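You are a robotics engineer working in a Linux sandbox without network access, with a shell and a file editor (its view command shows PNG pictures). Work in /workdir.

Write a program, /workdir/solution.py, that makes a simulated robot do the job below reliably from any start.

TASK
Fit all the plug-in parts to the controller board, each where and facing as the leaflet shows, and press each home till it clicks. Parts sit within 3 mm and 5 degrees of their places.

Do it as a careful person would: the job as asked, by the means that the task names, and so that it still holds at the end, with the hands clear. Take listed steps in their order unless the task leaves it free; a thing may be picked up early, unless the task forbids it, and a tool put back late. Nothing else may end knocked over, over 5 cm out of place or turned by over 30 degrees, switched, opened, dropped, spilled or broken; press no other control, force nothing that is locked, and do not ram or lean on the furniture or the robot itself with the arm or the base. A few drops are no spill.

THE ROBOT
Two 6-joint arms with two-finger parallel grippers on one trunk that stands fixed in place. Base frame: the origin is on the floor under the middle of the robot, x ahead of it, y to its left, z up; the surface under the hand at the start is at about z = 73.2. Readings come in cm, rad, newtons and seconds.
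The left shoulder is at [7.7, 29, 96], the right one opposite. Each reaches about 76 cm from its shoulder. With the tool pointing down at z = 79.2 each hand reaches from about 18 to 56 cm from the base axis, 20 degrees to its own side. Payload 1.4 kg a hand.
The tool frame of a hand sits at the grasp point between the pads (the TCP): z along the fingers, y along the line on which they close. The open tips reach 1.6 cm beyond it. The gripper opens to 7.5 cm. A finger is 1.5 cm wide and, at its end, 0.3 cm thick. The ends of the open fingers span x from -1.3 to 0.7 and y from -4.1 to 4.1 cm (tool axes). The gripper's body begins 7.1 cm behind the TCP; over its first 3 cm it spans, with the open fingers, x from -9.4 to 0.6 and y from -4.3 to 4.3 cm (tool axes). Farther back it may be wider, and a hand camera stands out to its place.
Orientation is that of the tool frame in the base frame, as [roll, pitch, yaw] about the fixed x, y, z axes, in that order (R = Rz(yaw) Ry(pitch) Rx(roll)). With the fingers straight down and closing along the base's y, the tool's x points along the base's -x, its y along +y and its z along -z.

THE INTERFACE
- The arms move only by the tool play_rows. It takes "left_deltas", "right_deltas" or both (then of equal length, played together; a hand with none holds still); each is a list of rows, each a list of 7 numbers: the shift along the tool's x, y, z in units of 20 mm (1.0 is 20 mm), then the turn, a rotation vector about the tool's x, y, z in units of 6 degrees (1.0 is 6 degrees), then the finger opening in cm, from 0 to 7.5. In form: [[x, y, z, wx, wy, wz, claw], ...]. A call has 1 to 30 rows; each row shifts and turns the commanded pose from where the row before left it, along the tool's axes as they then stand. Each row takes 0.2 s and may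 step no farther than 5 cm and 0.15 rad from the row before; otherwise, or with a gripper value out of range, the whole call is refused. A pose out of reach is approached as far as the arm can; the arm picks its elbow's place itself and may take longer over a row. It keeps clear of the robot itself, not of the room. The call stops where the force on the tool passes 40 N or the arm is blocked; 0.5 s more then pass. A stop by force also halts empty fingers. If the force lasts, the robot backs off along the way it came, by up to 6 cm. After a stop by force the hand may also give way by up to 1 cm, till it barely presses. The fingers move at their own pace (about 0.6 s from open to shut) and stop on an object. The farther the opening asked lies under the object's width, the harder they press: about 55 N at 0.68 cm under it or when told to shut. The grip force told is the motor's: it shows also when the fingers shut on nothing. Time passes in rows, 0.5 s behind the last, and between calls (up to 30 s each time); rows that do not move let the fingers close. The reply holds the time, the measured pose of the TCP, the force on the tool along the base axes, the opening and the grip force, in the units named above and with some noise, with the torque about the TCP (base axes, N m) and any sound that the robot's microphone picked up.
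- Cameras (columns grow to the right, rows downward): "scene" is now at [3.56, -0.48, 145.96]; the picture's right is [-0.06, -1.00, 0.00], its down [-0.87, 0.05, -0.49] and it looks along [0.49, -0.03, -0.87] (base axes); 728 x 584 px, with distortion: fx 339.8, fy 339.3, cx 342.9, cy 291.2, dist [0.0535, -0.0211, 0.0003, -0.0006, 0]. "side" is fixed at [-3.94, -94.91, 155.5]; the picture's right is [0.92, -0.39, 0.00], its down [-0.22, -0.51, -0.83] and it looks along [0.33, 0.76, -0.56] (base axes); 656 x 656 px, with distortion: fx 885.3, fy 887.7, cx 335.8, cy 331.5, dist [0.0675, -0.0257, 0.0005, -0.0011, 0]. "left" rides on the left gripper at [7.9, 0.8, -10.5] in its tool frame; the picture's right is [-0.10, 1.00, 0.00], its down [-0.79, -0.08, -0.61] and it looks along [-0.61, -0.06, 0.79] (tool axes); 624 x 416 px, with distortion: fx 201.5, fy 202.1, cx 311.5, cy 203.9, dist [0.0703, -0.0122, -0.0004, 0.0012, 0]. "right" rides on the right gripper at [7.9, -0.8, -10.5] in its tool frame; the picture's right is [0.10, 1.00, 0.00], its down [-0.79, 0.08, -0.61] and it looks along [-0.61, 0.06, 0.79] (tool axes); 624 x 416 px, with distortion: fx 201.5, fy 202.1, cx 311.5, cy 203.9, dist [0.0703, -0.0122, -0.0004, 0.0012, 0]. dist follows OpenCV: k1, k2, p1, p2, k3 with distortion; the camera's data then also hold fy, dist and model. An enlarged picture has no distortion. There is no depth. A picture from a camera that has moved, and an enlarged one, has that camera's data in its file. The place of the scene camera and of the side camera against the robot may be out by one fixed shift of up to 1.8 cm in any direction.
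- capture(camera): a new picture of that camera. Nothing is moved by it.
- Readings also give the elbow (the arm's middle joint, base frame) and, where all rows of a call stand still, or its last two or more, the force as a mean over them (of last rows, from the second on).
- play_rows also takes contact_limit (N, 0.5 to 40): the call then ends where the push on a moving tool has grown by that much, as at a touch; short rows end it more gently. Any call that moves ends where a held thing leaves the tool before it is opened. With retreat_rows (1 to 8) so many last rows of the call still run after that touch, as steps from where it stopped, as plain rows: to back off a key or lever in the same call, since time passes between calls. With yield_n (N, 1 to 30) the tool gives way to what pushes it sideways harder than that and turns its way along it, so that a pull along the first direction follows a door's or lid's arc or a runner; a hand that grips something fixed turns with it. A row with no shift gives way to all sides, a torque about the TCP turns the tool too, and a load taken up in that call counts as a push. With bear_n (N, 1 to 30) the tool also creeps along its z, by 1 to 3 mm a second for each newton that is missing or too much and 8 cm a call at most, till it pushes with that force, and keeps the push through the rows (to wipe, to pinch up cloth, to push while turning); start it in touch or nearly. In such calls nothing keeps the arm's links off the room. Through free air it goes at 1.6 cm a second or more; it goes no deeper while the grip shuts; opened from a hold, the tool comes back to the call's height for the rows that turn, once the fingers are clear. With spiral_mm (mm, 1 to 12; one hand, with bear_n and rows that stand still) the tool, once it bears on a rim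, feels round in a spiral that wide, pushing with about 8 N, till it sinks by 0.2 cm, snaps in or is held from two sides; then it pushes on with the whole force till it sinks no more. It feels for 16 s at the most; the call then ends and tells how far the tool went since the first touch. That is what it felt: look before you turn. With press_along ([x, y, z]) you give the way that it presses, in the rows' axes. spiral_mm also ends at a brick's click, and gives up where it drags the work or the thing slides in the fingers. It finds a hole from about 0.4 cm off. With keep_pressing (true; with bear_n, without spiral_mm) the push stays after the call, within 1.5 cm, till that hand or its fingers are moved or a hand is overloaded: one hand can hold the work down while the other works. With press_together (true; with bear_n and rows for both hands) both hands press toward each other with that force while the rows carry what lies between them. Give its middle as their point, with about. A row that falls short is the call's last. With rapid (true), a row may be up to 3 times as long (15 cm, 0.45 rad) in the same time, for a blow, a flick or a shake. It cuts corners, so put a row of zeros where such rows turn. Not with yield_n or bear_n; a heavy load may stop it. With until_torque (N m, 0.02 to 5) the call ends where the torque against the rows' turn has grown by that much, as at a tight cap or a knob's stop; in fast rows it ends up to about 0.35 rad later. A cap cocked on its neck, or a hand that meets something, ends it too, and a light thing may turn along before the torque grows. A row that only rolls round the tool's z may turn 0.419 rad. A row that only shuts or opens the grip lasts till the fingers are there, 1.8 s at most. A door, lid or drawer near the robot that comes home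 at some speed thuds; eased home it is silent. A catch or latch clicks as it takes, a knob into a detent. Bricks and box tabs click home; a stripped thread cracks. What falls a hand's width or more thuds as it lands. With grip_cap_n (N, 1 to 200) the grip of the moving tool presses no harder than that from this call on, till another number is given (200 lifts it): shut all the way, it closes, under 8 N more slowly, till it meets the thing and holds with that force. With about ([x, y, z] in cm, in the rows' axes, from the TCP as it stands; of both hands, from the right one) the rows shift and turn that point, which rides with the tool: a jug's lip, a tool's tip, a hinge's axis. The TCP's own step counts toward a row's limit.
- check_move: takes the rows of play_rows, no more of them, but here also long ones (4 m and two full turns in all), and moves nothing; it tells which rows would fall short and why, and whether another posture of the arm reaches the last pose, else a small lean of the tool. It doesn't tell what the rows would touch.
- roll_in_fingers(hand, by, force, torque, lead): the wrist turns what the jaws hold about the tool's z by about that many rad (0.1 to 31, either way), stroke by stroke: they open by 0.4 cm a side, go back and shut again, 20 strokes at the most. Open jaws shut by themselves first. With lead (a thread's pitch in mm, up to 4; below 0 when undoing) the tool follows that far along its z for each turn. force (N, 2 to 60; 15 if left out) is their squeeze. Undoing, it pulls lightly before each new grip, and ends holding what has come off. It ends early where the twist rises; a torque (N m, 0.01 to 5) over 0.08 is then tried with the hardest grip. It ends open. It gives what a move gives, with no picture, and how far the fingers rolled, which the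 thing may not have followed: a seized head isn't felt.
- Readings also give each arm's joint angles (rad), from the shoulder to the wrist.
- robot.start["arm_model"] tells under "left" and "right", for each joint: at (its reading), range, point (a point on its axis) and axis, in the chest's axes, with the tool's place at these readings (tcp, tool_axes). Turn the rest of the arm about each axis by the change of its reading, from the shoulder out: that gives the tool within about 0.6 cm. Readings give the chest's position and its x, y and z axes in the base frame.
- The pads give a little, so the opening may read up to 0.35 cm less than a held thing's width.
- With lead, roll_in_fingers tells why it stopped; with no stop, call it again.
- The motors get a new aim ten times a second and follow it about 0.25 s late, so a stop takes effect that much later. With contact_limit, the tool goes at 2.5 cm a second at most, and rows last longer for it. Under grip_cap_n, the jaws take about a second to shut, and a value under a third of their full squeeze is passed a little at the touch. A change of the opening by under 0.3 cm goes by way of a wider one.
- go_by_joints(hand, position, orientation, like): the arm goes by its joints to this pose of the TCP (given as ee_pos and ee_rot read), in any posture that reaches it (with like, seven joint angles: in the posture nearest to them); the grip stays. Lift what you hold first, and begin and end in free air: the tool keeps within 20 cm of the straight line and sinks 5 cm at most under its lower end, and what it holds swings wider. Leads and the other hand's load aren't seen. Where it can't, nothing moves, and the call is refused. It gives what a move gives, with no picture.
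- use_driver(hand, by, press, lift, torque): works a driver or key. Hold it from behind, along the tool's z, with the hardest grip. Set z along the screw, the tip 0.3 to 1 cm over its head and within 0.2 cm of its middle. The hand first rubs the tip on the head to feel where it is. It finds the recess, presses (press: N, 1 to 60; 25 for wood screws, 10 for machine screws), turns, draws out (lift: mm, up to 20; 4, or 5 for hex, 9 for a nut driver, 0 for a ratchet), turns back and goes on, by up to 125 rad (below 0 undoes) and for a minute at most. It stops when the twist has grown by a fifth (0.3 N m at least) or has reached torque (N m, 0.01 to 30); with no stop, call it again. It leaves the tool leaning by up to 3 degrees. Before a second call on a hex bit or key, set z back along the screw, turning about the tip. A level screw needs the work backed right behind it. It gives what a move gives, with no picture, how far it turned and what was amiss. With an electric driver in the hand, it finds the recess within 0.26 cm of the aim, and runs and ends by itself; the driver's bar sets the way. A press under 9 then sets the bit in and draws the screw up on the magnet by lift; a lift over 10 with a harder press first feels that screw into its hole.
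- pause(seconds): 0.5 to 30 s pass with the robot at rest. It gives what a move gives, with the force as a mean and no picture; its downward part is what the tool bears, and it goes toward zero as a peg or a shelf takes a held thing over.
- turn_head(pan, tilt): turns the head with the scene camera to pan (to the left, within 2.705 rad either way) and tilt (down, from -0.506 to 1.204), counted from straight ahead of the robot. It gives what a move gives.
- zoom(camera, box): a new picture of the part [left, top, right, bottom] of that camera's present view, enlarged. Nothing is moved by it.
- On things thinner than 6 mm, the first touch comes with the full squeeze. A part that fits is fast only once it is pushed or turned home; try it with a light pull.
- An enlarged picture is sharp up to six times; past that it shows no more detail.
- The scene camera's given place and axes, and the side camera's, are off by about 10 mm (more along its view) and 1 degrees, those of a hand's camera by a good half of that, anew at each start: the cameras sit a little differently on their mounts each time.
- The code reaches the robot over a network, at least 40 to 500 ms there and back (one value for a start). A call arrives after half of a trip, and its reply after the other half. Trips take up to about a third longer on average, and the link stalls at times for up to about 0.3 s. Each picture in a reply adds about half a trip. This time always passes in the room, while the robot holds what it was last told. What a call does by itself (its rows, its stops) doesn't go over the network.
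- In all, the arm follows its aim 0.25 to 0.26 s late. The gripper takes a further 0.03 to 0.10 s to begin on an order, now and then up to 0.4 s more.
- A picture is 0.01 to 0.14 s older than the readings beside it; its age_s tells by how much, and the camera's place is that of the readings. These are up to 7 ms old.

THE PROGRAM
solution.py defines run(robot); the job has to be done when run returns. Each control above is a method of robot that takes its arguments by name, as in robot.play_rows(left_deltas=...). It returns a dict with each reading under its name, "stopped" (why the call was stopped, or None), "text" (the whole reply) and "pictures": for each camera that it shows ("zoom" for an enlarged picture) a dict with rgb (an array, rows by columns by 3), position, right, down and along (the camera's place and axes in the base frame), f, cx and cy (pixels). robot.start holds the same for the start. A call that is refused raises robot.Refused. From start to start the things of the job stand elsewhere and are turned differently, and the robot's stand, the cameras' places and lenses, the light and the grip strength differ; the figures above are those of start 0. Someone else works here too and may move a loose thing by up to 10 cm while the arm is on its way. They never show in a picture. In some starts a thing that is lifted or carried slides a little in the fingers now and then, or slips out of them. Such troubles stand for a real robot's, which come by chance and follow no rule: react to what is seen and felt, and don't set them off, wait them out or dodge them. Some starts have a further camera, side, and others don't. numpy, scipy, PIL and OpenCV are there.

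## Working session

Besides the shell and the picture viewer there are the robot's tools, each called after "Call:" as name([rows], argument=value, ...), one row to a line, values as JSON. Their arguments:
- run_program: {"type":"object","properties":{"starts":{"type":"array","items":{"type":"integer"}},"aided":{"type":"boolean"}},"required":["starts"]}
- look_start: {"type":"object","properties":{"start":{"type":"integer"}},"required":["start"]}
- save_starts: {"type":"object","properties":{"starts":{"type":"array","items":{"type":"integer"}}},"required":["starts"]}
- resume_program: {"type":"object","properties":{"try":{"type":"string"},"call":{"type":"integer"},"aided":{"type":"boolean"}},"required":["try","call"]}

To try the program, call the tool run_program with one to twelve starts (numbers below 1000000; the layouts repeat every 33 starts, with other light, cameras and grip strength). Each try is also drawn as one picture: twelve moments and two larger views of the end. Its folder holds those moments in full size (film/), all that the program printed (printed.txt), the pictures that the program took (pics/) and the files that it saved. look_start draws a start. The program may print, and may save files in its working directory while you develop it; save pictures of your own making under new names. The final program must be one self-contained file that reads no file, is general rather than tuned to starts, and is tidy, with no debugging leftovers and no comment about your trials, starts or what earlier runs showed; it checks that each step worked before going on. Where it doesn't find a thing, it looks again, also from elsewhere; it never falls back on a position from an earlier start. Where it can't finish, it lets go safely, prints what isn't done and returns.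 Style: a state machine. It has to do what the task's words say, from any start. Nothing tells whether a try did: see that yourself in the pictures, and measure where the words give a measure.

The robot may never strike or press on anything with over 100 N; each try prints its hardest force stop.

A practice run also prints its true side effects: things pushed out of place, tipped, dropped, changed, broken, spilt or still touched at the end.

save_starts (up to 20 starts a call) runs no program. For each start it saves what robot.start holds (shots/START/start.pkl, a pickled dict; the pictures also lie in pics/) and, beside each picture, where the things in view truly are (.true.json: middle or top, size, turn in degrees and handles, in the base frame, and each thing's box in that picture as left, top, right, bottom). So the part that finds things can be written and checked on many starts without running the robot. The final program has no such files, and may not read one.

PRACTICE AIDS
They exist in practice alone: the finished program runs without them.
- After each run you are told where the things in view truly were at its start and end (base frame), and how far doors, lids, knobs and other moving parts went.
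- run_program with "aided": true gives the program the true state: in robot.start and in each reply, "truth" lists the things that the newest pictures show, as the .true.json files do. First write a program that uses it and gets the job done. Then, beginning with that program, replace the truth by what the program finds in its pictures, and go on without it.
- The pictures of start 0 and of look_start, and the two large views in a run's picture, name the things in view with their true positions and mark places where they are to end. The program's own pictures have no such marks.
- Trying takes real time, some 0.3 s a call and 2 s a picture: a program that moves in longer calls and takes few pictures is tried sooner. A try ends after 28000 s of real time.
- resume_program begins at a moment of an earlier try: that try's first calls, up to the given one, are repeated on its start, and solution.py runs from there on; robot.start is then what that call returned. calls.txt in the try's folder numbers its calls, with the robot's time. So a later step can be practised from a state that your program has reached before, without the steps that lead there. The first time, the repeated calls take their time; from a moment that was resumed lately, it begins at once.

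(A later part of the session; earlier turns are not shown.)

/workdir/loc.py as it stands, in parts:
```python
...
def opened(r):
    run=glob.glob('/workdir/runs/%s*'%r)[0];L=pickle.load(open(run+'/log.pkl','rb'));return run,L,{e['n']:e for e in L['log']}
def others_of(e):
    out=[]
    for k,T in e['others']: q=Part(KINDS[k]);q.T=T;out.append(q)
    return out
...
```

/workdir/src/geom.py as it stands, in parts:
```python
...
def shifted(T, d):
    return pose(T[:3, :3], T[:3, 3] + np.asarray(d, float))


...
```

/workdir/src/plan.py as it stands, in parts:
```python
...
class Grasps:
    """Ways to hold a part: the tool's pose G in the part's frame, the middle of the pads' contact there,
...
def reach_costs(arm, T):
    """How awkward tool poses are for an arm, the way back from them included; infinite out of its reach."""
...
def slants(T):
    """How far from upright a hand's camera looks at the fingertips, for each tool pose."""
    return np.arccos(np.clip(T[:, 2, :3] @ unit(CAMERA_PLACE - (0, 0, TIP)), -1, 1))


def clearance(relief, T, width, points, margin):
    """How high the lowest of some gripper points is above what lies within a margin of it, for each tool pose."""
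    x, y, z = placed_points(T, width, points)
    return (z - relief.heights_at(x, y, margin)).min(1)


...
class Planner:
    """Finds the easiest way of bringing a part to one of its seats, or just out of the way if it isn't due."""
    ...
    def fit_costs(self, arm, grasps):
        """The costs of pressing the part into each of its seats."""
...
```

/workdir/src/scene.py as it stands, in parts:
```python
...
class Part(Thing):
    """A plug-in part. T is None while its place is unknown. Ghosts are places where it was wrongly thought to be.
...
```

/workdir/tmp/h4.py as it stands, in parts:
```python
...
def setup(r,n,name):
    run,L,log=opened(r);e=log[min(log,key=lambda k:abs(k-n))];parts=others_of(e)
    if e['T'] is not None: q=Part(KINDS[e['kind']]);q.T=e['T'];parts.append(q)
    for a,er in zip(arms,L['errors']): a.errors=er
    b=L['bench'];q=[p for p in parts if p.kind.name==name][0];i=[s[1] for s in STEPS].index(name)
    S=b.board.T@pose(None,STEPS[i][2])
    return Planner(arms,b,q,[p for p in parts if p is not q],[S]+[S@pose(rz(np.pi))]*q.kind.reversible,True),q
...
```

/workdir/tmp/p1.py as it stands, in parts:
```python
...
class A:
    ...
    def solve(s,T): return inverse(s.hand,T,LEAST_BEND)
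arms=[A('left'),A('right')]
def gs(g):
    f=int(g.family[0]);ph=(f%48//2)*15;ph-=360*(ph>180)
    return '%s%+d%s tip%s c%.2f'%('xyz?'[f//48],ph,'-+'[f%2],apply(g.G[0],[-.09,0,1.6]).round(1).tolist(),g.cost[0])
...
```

```bash
cd /workdir; cat > tmp/h5.py <<'E'
"""h5.py RUN n: why the fit with the present grasp costs what it does"""
from h4 import *
for n in map(int,sys.argv[2:]):
    run,L,log=opened(sys.argv[1]);e=log[n];pl,q=setup(sys.argv[1],n,e['kind']);q=Part(KINDS[e['kind']]);a=arms[e['hand']=='right']
    pl=Planner(arms,L['bench'],q,others_of(e),pl.seats,True)
    G=inv(e['mount']@e['C2']);g=e['grasp'];g2=Grasps(G[None],g.contact,g.width,g.cost,g.family)
    for name,gg in(('planned',g),('present',g2)):
      print(n,name,gs(gg),pl.fit_costs(a,gg).ravel())
      for S in pl.seats:
        T=shifted(S,(0,0,-.25))@gg.G
        print('   q',a.solve(T)[0]-a.errors[OFFSET],'reach',reach_costs(a,T),'body',clearance(pl.relief,T,gg.width,BODY_POINTS,.8),'tips',[clearance(pl.relief,T,gg.width,TIP_POINTS,m)[0].round(2) for m in(.1,.3,.6)],'slant',slants(T))
E
cd tmp; python h5.py 035_start34 680 710 769
```

```text
680 planned y+15- tip[0.0, 0.0, 1.6] c0.57 [ inf 3.63]
   q [0.81 1.36 0.44 1.59 0.18 2.39] reach [inf] body [4.14] tips [np.float32(0.5), np.float32(0.5), np.float32(0.5)] slant [0.84]
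   q [ 0.79  1.3   0.52  1.18 -0.18 -0.77] reach [2.57] body [3.76] tips [np.float32(0.5), np.float32(0.5), np.float32(0.5)] slant [0.84]
680 present y+15- tip[0.2, 0.1, 1.4] c0.57 [inf inf]
   q [0.8  1.36 0.44 1.56 0.15 2.37] reach [inf] body [3.86] tips [np.float32(0.38), np.float32(0.38), np.float32(0.38)] slant [0.8]
   q [ 0.8   1.35  0.44  1.25 -0.15 -0.77] reach [inf] body [3.7] tips [np.float32(0.38), np.float32(0.38), np.float32(0.38)] slant [0.8]
710 planned y+15- tip[0.0, 0.0, 1.6] c0.57 [ inf 3.63]
   q [0.81 1.36 0.44 1.59 0.18 2.39] reach [inf] body [4.14] tips [np.float32(0.5), np.float32(0.5), np.float32(0.5)] slant [0.84]
   q [ 0.79  1.3   0.52  1.18 -0.18 -0.77] reach [2.57] body [3.76] tips [np.float32(0.5), np.float32(0.5), np.float32(0.5)] slant [0.84]
710 present y+15- tip[0.3, 0.0, 1.3] c0.57 [inf inf]
   q [0.8  1.36 0.44 1.56 0.16 2.38] reach [inf] body [3.75] tips [np.float32(0.26), np.float32(0.26), np.float32(0.26)] slant [0.8]
   q [ 0.8   1.35  0.44  1.25 -0.16 -0.77] reach [inf] body [3.58] tips [np.float32(0.26), np.float32(0.26), np.float32(0.26)] slant [0.8]
769 planned y+15- tip[0.0, 0.0, 1.6] c0.57 [ inf 3.63]
   q [0.81 1.36 0.44 1.59 0.18 2.39] reach [inf] body [4.14] tips [np.float32(0.5), np.float32(0.5), np.float32(0.5)] slant [0.84]
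   q [ 0.79  1.3   0.52  1.18 -0.18 -0.77] reach [2.57] body [3.76] tips [np.float32(0.5), np.float32(0.5), np.float32(0.5)] slant [0.84]
769 present y+15- tip[0.2, 0.0, 1.4] c0.57 [ inf 5.89]
   q [0.81 1.36 0.44 1.58 0.17 2.38] reach [inf] body [3.86] tips [np.float32(0.29), np.float32(0.29), np.float32(0.29)] slant [0.82]
   q [ 0.8   1.34  0.47  1.22 -0.17 -0.77] reach [4.85] body [3.57] tips [np.float32(0.29), np.float32(0.29), np.float32(0.29)] slant [0.82]
```

```bash
cd /workdir && ls src && wc -l src/*.py && sed -n 1,260p src/job.py
```

```text
__pycache__
arms.py
dev.py
devlib.py
devs.py
exp2.py
explib.py
finder.py
geom.py
job.py
moves.py
plan.py
scene.py
things.py
vision.py
   337 src/arms.py
   100 src/dev.py
    59 src/devlib.py
    18 src/devs.py
    55 src/exp2.py
    46 src/explib.py
   287 src/finder.py
   176 src/geom.py
   538 src/job.py
   296 src/moves.py
   386 src/plan.py
   185 src/scene.py
   242 src/things.py
   305 src/vision.py
  3030 total
from moves import *

# ---------------------------------------------------------------- the job's states

class Job:
    """Each state does one step, checks it and gives the next state."""

    TRIES = 14

    def __init__(self, robot):
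        self.robot = robot
        self.arms = [Arm(robot, hand) for hand in SIDE]
        self.arms[0].partner, self.arms[1].partner = self.arms[::-1]
        self.loose = [Part(KINDS[name]) for _, name, _ in STEPS]
        self.fitted, self.given_up = {}, set()
        self.tries = [0] * len(STEPS)
        self.bench = self.calibration = self.board_model = self.head_view = None
        self.step = self.part = self.due = self.planner = self.plan = self.hold = self.seen = None
        self.gains = self.q = self.presses = None

    def run(self):
        state = self.begin
        while state is not None:
            try:
                state = state()
            except Trouble as trouble:
                print("Trying again:", trouble)
                state = self.recover

    # ------------------------------------------------------------ helpers

    def others(self, part):
        return [p for p in self.loose + list(self.fitted.values()) if p is not part and p.T is not None]

    def seats(self, step):
        seat = self.bench.board.T @ pose(None, STEPS[step][2])
        return [seat, seat @ pose(rz(math.pi))][:1 + KINDS[STEPS[step][1]].reversible]

    def step_of(self, part):
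        """The first open step for a part's kind."""
        return next(k for k, step in enumerate(STEPS) if step[1] == part.kind.name and k not in self.fitted)

    def planner_for(self, part, due, without=None):
        others = [p for p in self.others(part) if p is not without]
        return Planner(self.arms, self.bench, part, others, self.seats(self.step_of(part)), due)

    def travel(self, arm, goal, **options):
        held = self.hold if self.hold is not None and self.hold.arm is arm else None
        relief = self.bench.relief.with_things(self.others(self.hold and self.hold.part))
        if held:
            options["load"] = held.load
        travel(arm, relief, self.bench.table, goal, pace=1.2 if held else 1.8, **options)

    def parked(self, arm):
        return np.abs(arm.joints - PARK).max() < 0.2

    def park(self, arm):
        if not self.parked(arm):
            self.travel(arm, forward(arm.hand, PARK), rest=0)
        if arm.adrift:
            arm.jump(PARK)

    def over_board(self, part, margin):
        P = apply(inv(self.bench.board.T) @ part.T, part.model.points(*part.model.edge_points(0.5)[:2]))
        return bool(np.all(np.abs(P[:, :2]) < BOARD.hi[0, :2] + margin, axis=1).any())

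    def stuck(self, part):
        """Whether a part reaches both over and under the board."""
        heights = apply(part.T, part.model.corners)[:, 2] - self.bench.board.T[2, 3]
        return self.over_board(part, 0.1) and heights.min() < -0.5 and heights.max() > 0

    def rested(self, part, T):
        """A pose as a hand sees it, brought to the height of what the part lies on."""
        corners = apply(T, part.model.corners)
        gap = (corners[:, 2] - self.bench.relief.at(corners)).min()
        return shifted(T, -UP * gap) if abs(gap) < 0.55 else T

    def check_hold(self):
        hold, model = self.hold, self.part.model
        if not hold.see(hold.arm.look(apply(hold.T, model.centre), zoom_for(model, 15))):
            raise Trouble("the %s isn't in the fingers as it should be" % self.part.kind.name)

    def survey(self):
        """Take the head camera's enlarged picture of the bench and find the board in it."""
        for pan, tilt in ((0.0, 1.05), (0.0, 0.95), (0.25, 1.1), (-0.25, 1.1)):
            self.robot.turn_head(pan=pan, tilt=tilt)
            lens, tiles = self.robot.start["pictures"]["scene"], []
            half = np.array(lens["rgb"].shape[1::-1]) / SURVEY_F / 2
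            for middle in itertools.product((-0.6, -0.19, 0.22, 0.63), (-0.135, 0.2)):
                frame = np.concatenate([middle - half, middle + half]) * lens["f"] + [lens["cx"], lens["cy"]] * 2
                tiles.append(Picture.of(self.robot.zoom(camera="scene", box=frame.round().astype(int).tolist())["pictures"]["zoom"]))
            picture = stitch(tiles)
            board = find_board(picture) if self.head_view is None else self.board_again(picture)
            if board.support > 0.4:
                if self.head_view is None:
                    self.gains = white_gains(picture, board.T)
                picture.balance(self.gains)
                self.head_view = picture, board.T
                return True
        return False

    def board_again(self, picture):
        earlier, C = self.head_view
        return find_near(self.board_model, picture, inv(picture.T) @ earlier.T @ C, 12, prior=information(0.01, 0.5), pixels=4.0)

    # ------------------------------------------------------------ getting ready

    def begin(self):
        for arm in self.arms:
            arm.jump(PARK)
        if not self.survey():
            print("The board is not to be seen.")
            return self.finish
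        picture, C = self.head_view
        T = picture.T @ C
        board = pose(rz(math.atan2(T[1, 0], T[0, 0])), (*T[:2, 3], TABLE_GUESS + BOARD_HEIGHT))
        self.bench, self.board_model = Bench(picture, board @ inv(C), board), BOARD
        self.calibration = Calibration(self.arms, board)
        return self.calibrate

    def calibrate(self):
        """Learn each arm's errors from views of the board."""
        for arm in self.arms:
            good, gains = 0, []
            for k, view in enumerate(views_of(arm, self.bench.relief, self.bench.board.T[:3, 3], 27)):
                self.travel(arm, view, rest=2)
                picture = arm.look(None, 2.4)
                if k == 0:
                    arm.find_fingers([picture])
                    arm.add_fingers(picture)
                turns = (0,) if good > 1 else (0, -0.06, 0.06, -0.12, 0.12)
                got = find_near(BOARD, picture, inv(arm.camera()) @ self.calibration.board, 30 if good > 1 else 90, turns)
                if got.support > 0.5:
                    self.calibration.add(arm, picture, got)
                    gains.append(white_gains(picture, got.T))
                    good += 1
                if good == 4:
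                    break
            arm.gains = np.median([g for g in gains if g is not None] or [1.0], axis=0)
            self.park(arm)
        self.calibration.fix_board()
        picture, C = self.head_view
        self.bench = Bench(picture, self.calibration.board @ inv(C), self.calibration.board)
        return self.find_parts

    def look_around(self):
        for arm in self.arms:
            self.park(arm)
        self.survey()
        return self.find_parts

    def find_parts(self):
        """Keep the loose parts that still lie where they were, and search for the others."""
        picture, C = self.head_view
        sweep = Sweep(picture, self.bench.board.T @ inv(C), self.bench, list(self.fitted.values()), 85.0)
        for part in self.loose:
            if part.T is not None and not sweep.confirm(part):
                part.T = None
        sweep.find([part for part in self.loose if part.T is None])
        return self.choose

    def search(self):
        """Look over the bench from close by for a part that the head's camera hasn't found."""
        self.tries[self.step] += 2
        part = next(p for p in self.loose if p.kind.name == STEPS[self.step][1])
        board, table = self.bench.board.T, self.bench.table
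        places = [np.array([x, y, table]) for x, y in grid((26, board[1, 3] - 40), (63, board[1, 3] + 41), 18).reshape(-1, 2)]
        last = part.ghosts[-1] if part.ghosts else self.bench.foams[0].middle if self.bench.foams else board[:3, 3]
        while places:
            place = places.pop(int(np.argmin([np.linalg.norm(p - last) for p in places])))
            arm = self.arms[int(place[1] < 0)]
            for view in views_of(arm, self.bench.relief, place, 24)[:1]:
                self.park(arm.partner)
                self.travel(arm, view, claw=7.5, rest=2)
                sweep = Sweep(arm.look(place, 2.4), arm.camera(), self.bench, self.others(part), 26.0)
                if not sweep.find([part]) and part.score > Sweep.SURE:
                    return self.choose
                part.T = None
        part.ghosts = part.ghosts[-1:]
        return self.look_around

    # ------------------------------------------------------------ choosing

    def choose(self):
        """First clear the board of loose parts, then take the leaflet's next step."""
        open_steps = [k for k in range(len(STEPS)) if k not in self.fitted and k not in self.given_up]
        if not open_steps:
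            return self.finish
        self.step = open_steps[0]
        name, kind, _ = STEPS[self.step]
        if self.tries[self.step] >= self.TRIES:
            self.given_up.add(self.step)
            return self.choose
        placed = [part for part in self.loose if part.T is not None]
        in_the_way = [part for part in placed if self.over_board(part, 0.5) and part.moves < 6]
        if in_the_way:
            self.part, self.due = max(in_the_way, key=lambda p: p.middle[2] - 9 * self.stuck(p) - 3 * p.moves), False
            self.part.moves += 1
            return self.approach
        parts = [part for part in placed if part.kind.name == kind]
        if not parts:
            return self.search
        self.part, self.due = min(parts, key=lambda p: self.planner_for(p, True).pick_up().cost), True
        return self.approach

    def plan_pick(self, ready=None):
        """The plan for the chosen part, liking the arm that is ready; if there is none, one for the part in its way."""
        def bias(arm, grasps):
            tools, costs = self.part.T @ grasps.G, 0.0
            if self.stuck(self.part):
                off_centre = np.linalg.norm(apply(self.part.T, grasps.contact)[:, :2] - self.part.middle[:2], axis=1)
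                costs = 8 * (1 + tools[:, 2, 2]) + 2 * off_centre + 2 * grasps.cost + 3 * (np.abs(arm.solve(tools)[:, 5]) > 1.6)
            return costs + 1.5 * (ready is not None) * ((arm is not ready) | ~alike(tools, back(arm.tool, -BACK_OFF)))

        self.planner = self.planner_for(self.part, self.due)
        plan = self.planner.pick_up(bias)
        if plan.cost < np.inf:
            return plan
        near = [p for p in self.others(self.part) if p in self.loose and p.moves < 6]
        for blocker in sorted(near, key=lambda p: np.linalg.norm(p.middle - self.part.middle) - p.model.radius):
            if self.planner_for(self.part, self.due, blocker).pick_up().cost < np.inf:
                planner = self.planner_for(blocker, False)
                plan = planner.pick_up()
                if plan.cost < np.inf:
                    self.part, self.due, self.planner = blocker, False, planner
                    blocker.moves += 1
                    return plan
        return self.planner.snatch()

    # ------------------------------------------------------------ picking up

    def approach(self):
        """Bring a hand before the part and look at it from there, till the grasp suits what is seen."""
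        self.plan = self.plan_pick()
        for _ in range(4):
            if self.plan.cost == np.inf:
                raise Trouble("no way to pick up the " + self.part.kind.name)
            part, arm, grasp = self.part, self.plan.arm, self.plan.grasp
            self.park(arm.partner)
            self.travel(arm, back(part.T @ grasp.G[0], BACK_OFF), claw=min(grasp.width[0] + 2.0, 7.5), rest=2)
            self.seen = locate(arm, part, self.bench, self.others(part))
            if self.seen is None:
                part.ghosts.append(part.middle)
                part.T = self.plan = None
                raise Trouble("the %s isn't where it was" % part.kind.name)
            height = apply(self.rested(part, self.seen), part.model.centre)[2]
            self.seen = at_height(arm.camera(), self.seen, part.model.centre, height, 0.5)
            drift = (apply(self.seen, part.model.centre) - part.middle) * (1, 1, 0)
            unmoved = np.linalg.norm(drift) < 1.0 and angle_between(self.seen, part.T) < 0.3
            part.T, part.ghosts = self.rested(part, shifted(self.seen, -drift * unmoved)), []
            self.plan = self.plan_pick(arm)
            if self.part is part and self.plan.arm is arm and alike(part.T @ self.plan.grasp.G, back(arm.tool, -BACK_OFF))[0]:
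                return self.straddle
        raise Trouble("no steady view of the " + self.part.kind.name)

    def straddle(self):
        """Bring the open fingers round the part."""
        arm, grasp, relief = self.plan.arm, self.plan.grasp, self.planner.relief
        planned, tool = self.part.T @ grasp.G[0], self.seen @ grasp.G[0]
        claw = opening_for(relief, planned, grasp.width[0])
```

```bash
cd /workdir && sed -n 260,700p src/job.py
```

```text
        claw = opening_for(relief, planned, grasp.width[0])
        depth = TIP - apply(inv(grasp.G[0]), grasp.contact[0])[2]
        arm.reach(back(tool, 2 * depth + 0.6), 0.12 if claw < grasp.width[0] + 0.9 else 0.3, claw=claw)
        if clearance(relief, planned[None], claw, TIP_POINTS, 0.0)[0] < 0.16 and depth < 0.3:
            return self.nestle
        arm.reach(tool, 0.15, pace=0.5)
        if (inv(arm.tool) @ tool)[2, 3] > depth + 0.25:
            raise Trouble("the fingers don't get round the " + self.part.kind.name)
        return self.grasp

    def nestle(self):
        """Set the fingertips down beside a thin part, and shift them till the picture shows them at the right place."""
        part, arm, grasp, tips = self.part, self.plan.arm, self.plan.grasp, pose(None, (0, 0, TIP))
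        centre, tolerances = part.model.centre, (0.3, 0.3, 0.4) if self.plan.action in ("put", "drop") else (0.14, 0.14, 0.2, 0.3, 0.4)
        for attempt, tolerance in enumerate(tolerances):
            if attempt:
                arm.reach(shifted(self.seen @ grasp.G[0], 0.5 * UP), 0.35, pace=0.5)
            land(arm, tips, self.seen @ grasp.G[0] @ tips, 1.0)
            drift = (apply(self.seen, centre) - part.middle) * (1, 1, 0)
            picture, V = arm.look(apply(self.seen, centre), zoom_for(part.model, 14)), inv(arm.camera())
            picture.blockers += [(thing.model, V @ shifted(thing.T, drift)) for thing in [self.bench.board] + self.others(part)]
            got = find_near(part.model, picture, V @ self.seen, 25, prior=information(0.03, 0.2))
            if got.support < 0.33:
                break
            gap = clearance(self.planner.relief, shifted(arm.tool, -drift)[None], arm.claw, TIP_POINTS, 0.0)[0]
            self.seen = at_height(arm.camera(), arm.camera() @ got.T, centre, part.middle[2] + gap * (gap < 0.3))
            miss = (inv(self.seen @ grasp.G[0] @ tips) @ arm.tool @ tips)[:3, 3]
            if gap < 0.3 and abs(miss[0]) < tolerance and abs(miss[1]) < (arm.claw - grasp.width[0]) / 2:
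                break
        arm.push(arm.joints, apply(arm.tool, tips[:3, 3]), -3 * UP, 0)
        return self.grasp

    def grasp(self):
        part, arm, grasp = self.part, self.plan.arm, self.plan.grasp
        arm.grip(0.0, 4)
        if not (arm.holds(grasp.width[0]) or self.plan.action == "drop" and arm.width > 0.05):
            raise Trouble("the fingers missed the " + part.kind.name)
        self.hold = Hold(arm, part, grasp, self.seen)
        return self.loosen if self.stuck(part) else self.lift

    def lift(self):
        arm = self.hold.arm
        start = arm.tool
        if self.plan.action == "drop" and self.over_board(self.part, 0.3) and self.part.middle[2] < self.bench.board.T[2, 3]:
            board = self.bench.board.T
            beyond = apply(inv(board), self.part.middle)[:2]
            k = int(np.argmax(np.abs(beyond) - BOARD.hi[0, :2]))
            arm.reach(shifted(start, 1.2 * np.sign(beyond[k]) * board[:3, k] + 0.3 * UP), pace=0.4)
        arm.reach(shifted(arm.tool, 3.5 * UP), pace=0.6)
        if arm.tool[2, 3] < start[2, 3] + 1.2:
            if self.over_board(self.part, 0.5):
                return self.loosen
            raise Trouble("the %s doesn't come up" % self.part.kind.name)
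        return self.put_down if self.plan.action == "drop" else self.inspect

    def loosen(self):
        """Walk a part that is stuck in the board out over its edge, twisting it to and fro under a push."""
        arm, board = self.hold.arm, self.bench.board.T
        way = WayOut(self.planner.relief, board, np.linalg.norm(self.part.model.high[:2]))
        tool, contact = arm.tool, apply(inv(self.hold.G), self.hold.grasp.contact[0])
        start = apply(tool, contact)
        for stroke in range(70):
            here = apply(arm.tool, contact)
            if here[2] > start[2] + 0.7:
                arm.reach(shifted(arm.tool, 2.5 * UP), pace=0.6)
                return self.inspect
            if arm.width < 0.6 * self.hold.width:
                break
            twisted = turned(tool, UP * 0.33 * (-1) ** stroke, start)
            q = arm.solve(shifted(twisted, (*(here - start)[:2], 0)))
            heading = board[:3, :3] @ way.heading(apply(inv(board), here))
            near_edge = (np.abs(apply(inv(board), here)[:2]) - BOARD.hi[0, :2]).max() > 0
            arm.push(q, here, 7 * heading + 8 * UP if near_edge else 12 * heading)
        self.part.T = self.hold.T
        self.hold = None
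        raise Trouble("the %s is still stuck" % self.part.kind.name)

    def inspect(self):
        """See how the part lies in the fingers."""
        self.check_hold()
        return self.decide

    def decide(self):
        hold = self.hold
        self.plan = self.planner.carry_on(hold.arm, hold.present_grasp, hold.lay)
        if self.plan.cost == np.inf:
            raise Trouble("no way on with the " + self.part.kind.name)
        return {"fit": self.align, "put": self.put_down, "pass": self.meet}[self.plan.action]

    # ------------------------------------------------------------ putting down and passing on

    def put_down(self):
        hold, arm = self.hold, self.hold.arm
        tool = self.plan.T @ hold.G
        self.travel(arm, shifted(tool, 2 * UP))
        if arm.width < 0.25 * hold.width:
            raise Trouble("the %s has slipped" % self.part.kind.name)
        arm.reach(shifted(tool, -0.3 * UP), pace=0.35)
        self.part.T = self.rested(self.part, hold.T)
        self.let_go(arm, opening_for(self.planner.relief, tool, hold.width + 0.1))
        self.tries[self.step] += 0.5 * self.due
        return self.choose

    def let_go(self, arm, claw):
        arm.play([arm.aim] * 4, np.linspace(arm.width + 0.35, claw, 4))
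        self.hold = None
        arm.reach(back(arm.tool, 1.5), pace=0.4, rest=0)
        arm.reach(back(arm.tool, BACK_OFF - 1.5))

    def meet(self):
        """Hold the part out and bring the other hand before it."""
        hold, giver, taker, taken = self.hold, self.plan.arm, self.plan.taker, self.plan.taken
        self.travel(giver, self.plan.T @ hold.G)
        self.check_hold()
        self.seen = hold.T
        if not taker.allows([taker.solve(back(self.seen @ taken.G[0], distance)) for distance in (10, BACK_OFF, 2, -0.6)]):
            return self.meet_otherwise
        self.travel(taker, back(self.seen @ taken.G[0], BACK_OFF), claw=min(taken.width[0] + TAKER_SPARE, 7.5), rest=2)
        return self.take

    def meet_otherwise(self):
        self.part.failed_passes.append((self.plan.grasp.family[0], self.plan.taken.family[0]))
        self.park(self.plan.taker)
        self.tries[self.step] += 0.3
        if self.tries[self.step] >= self.TRIES:
            raise Trouble("the hands don't get together")
        return self.decide

    def take(self):
        """Close in on the part by sight and grip it. Its distance is seen least well, so a further try varies that."""
        hold, taker, taken, model = self.hold, self.plan.taker, self.plan.taken, self.part.model
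        depth, claw = TIP - apply(inv(taken.G[0]), taken.contact[0])[2], taker.claw
        for farther in (-0.1, -0.4, 0.2):
            for reach, distance in ((1.2, 2 * depth + 0.7), (0.4, 0.0)):
                picture = taker.look(apply(self.seen, model.centre), zoom_for(model, 17))
                got = passed_in(picture, inv(taker.camera()) @ self.seen, hold, reach)
                if got.support < 0.33:
                    break
                self.seen = taker.camera() @ shifted(got.T, farther * unit(apply(got.T, model.centre)))
                taker.reach(back(self.seen @ taken.G[0], distance), 0.15, pace=0.5)
            miss = apply(taker.tool, (0, 0, TIP)) - apply(self.seen @ taken.G[0], (0, 0, TIP))
            if got.support >= 0.33 and np.linalg.norm(miss) < 0.4:
                taker.grip(0.0, 4)
                if taker.holds(taken.width[0]):
                    return self.hand_over
                taker.grip(claw)
            taker.reach(back(self.seen @ taken.G[0], 3.0), pace=0.6)
            self.check_hold()
        return self.meet_otherwise

    def hand_over(self):
        hold, giver = self.hold, self.plan.arm
        passed = Hold(self.plan.taker, self.part, self.plan.taken, self.seen)
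        passed.lay = hold.lay
        self.let_go(giver, hold.width + GIVER_SPARE + 0.1)
        self.hold = passed
        self.park(giver)
        return self.inspect

    # ------------------------------------------------------------ fitting

    def sight(self, reach):
        """Look at the held part and the board together, and note the pose of the part's seat as this arm sees it."""
        hold, arm, model = self.hold, self.hold.arm, self.part.model
        picture = arm.look((apply(hold.T, model.centre) + 2 * self.plan.T[:3, 3]) / 3, zoom_for(model, 16))
        if not hold.see(picture):
            raise Trouble("the %s has slipped" % self.part.kind.name)
        C = inv(arm.camera()) @ self.seen @ inv(self.plan.T) @ self.bench.board.T
        got = board_in(self.board_model, picture, C, apply(inv(self.bench.board.T), self.plan.T[:3, 3]), reach)
        if got.support < 0.3:
            raise Trouble("the board is hidden")
        self.seen = arm.camera() @ got.T @ inv(self.bench.board.T) @ self.plan.T

    def align(self):
        hold, arm, kind = self.hold, self.hold.arm, self.part.kind
        self.seen, self.presses = self.plan.T, 0
        above = self.seen @ pose(None, UP * (kind.depth + 1.8))
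        self.travel(arm, above @ hold.G, rest=2)
        if np.linalg.norm((hold.T - above)[:3, 3]) > 1.7:
            raise Trouble("the hand doesn't get over the socket")
        self.sight(0.8)
        return self.set_on

    def set_on(self):
        """Set the pins lightly on the socket, again and again till the picture shows them in its mouth."""
        hold, arm, kind = self.hold, self.hold.arm, self.part.kind
        for attempt in range(10):
            if angle_between(hold.G, self.plan.grasp.G[0]) > 0.2:
                self.tries[self.step] += 1
                return self.decide
            rim, arm.sounds = self.seen @ pose(None, UP * kind.depth), ""
            arm.reach(shifted(rim, 0.5 * UP) @ hold.G, 0.35, pace=0.5)
            self.q = land(arm, inv(hold.G), rim, np.linalg.norm(kind.feet, axis=1).max())
            self.sight(0.4)
            if hold.touches(self.seen @ pose(None, UP * kind.depth)) > 0.35 or "snap" in arm.sounds:
                return self.press
            arm.reach(shifted(arm.tool, 1.0 * UP), pace=0.6, rest=0)
        raise Trouble("the %s doesn't find its socket" % kind.name)

    def press(self):
        """Press harder and harder till it clicks; the hardest only on a part that goes in."""
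        hold, arm = self.hold, self.hold.arm
        start = arm.tool[2, 3]
        for force in (14, 19, 24, 29, 34, 38):
            overloaded = arm.reply["stopped"] and "blocked" not in arm.reply["stopped"]
            if "snap" in arm.sounds or overloaded or force > 25 + 2 * self.tries[self.step] and arm.tool[2, 3] > start - 0.25:
                break
            arm.push(self.q, hold.T[:3, 3], -force * UP)
        arm.push(arm.joints, hold.T[:3, 3], -1 * UP, 1)
        if "snap" in arm.sounds:
            self.let_go(arm, opening_for(self.planner.relief, self.plan.T @ hold.G, hold.width + 0.1))
            return self.verify
        hold.weigh(1 - 0.9 * hold.centred)
        self.tries[self.step] += 0.5
        self.presses += 1
        if self.presses > 2:
            raise Trouble("the %s doesn't click" % self.part.kind.name)
        arm.reach(shifted(arm.tool, 1.5 * UP), pace=0.6)
        self.sight(0.4)
        return self.set_on

    def verify(self):
        """See that the part stays home, facing as it should, with the fingers off it."""
        part, arm, seat = self.part, self.plan.arm, inv(self.bench.board.T) @ self.plan.T
        picture = arm.look(self.seen[:3, 3], zoom_for(part.model, 19))
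        C, fingers = inv(arm.camera()) @ self.seen, picture.blockers
        picture.blockers = fingers + [(part.model, C)]
        board = board_in(self.board_model, picture, C @ inv(seat), seat[:3, 3], 0.4).T
        picture.blockers = fingers + [(self.board_model, board)]
        got = find_near(part.model, picture, board @ seat, 8, prior=information(0.03, 0.15))
        got = turned_round(part.kind, picture, got.T) or got
        off = inv(board @ seat) @ got.T
        part.T = self.plan.T @ off
        if got.support < 0.33 or np.linalg.norm(apply(off, part.kind.feet) - part.kind.feet, axis=1).max() > 0.42:
            raise Trouble("the %s isn't home" % part.kind.name)
        part.T = self.plan.T
        self.loose.remove(part)
        self.fitted[self.step] = part
        self.board_model = board_with([STEPS[k] for k in self.fitted])
        print("Fitted the %s (%s)." % (part.kind.name, STEPS[self.step][0]))
        return self.choose

    # ------------------------------------------------------------ trouble, and the end

    def recover(self):
        """Set down what is held, get the hands clear and look afresh."""
        self.tries[self.step] += 1
        if self.plan is not None and self.plan.arm is not None:
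            self.part.failed_grasps.append((self.plan.arm, self.plan.grasp.family[0]))
        if self.hold is not None and self.hold.arm.width < 0.05:
            self.hold = self.part.T = None
        for arm in self.arms:
            if not self.parked(arm) and (self.hold is None or self.hold.arm is not arm):
                arm.grip(min(max(arm.claw, arm.width + 0.7), 7.5))
                arm.reach(back(arm.tool, 3.5), pace=0.6)
                self.park(arm)
        if self.hold is not None:
            hold, arm = self.hold, self.hold.arm
            arm.reach(shifted(arm.tool, 2.5 * UP))
            self.plan = self.planner.set_down(arm, hold.present_grasp)
            if self.plan.cost < np.inf:
                self.put_down()
            else:
                self.let_go(arm, min(hold.width + 1.5, 7.5))
            self.part.T = None
        self.plan = None
        return self.look_around

    def finish(self):
        if self.bench is not None:
            for arm in self.arms:
                self.park(arm)
        for k, (name, kind, _) in enumerate(STEPS):
            if k not in self.fitted:
                print("Not done: the %s (%s)." % (kind, name))


def run(robot):
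    Job(robot).run()
```

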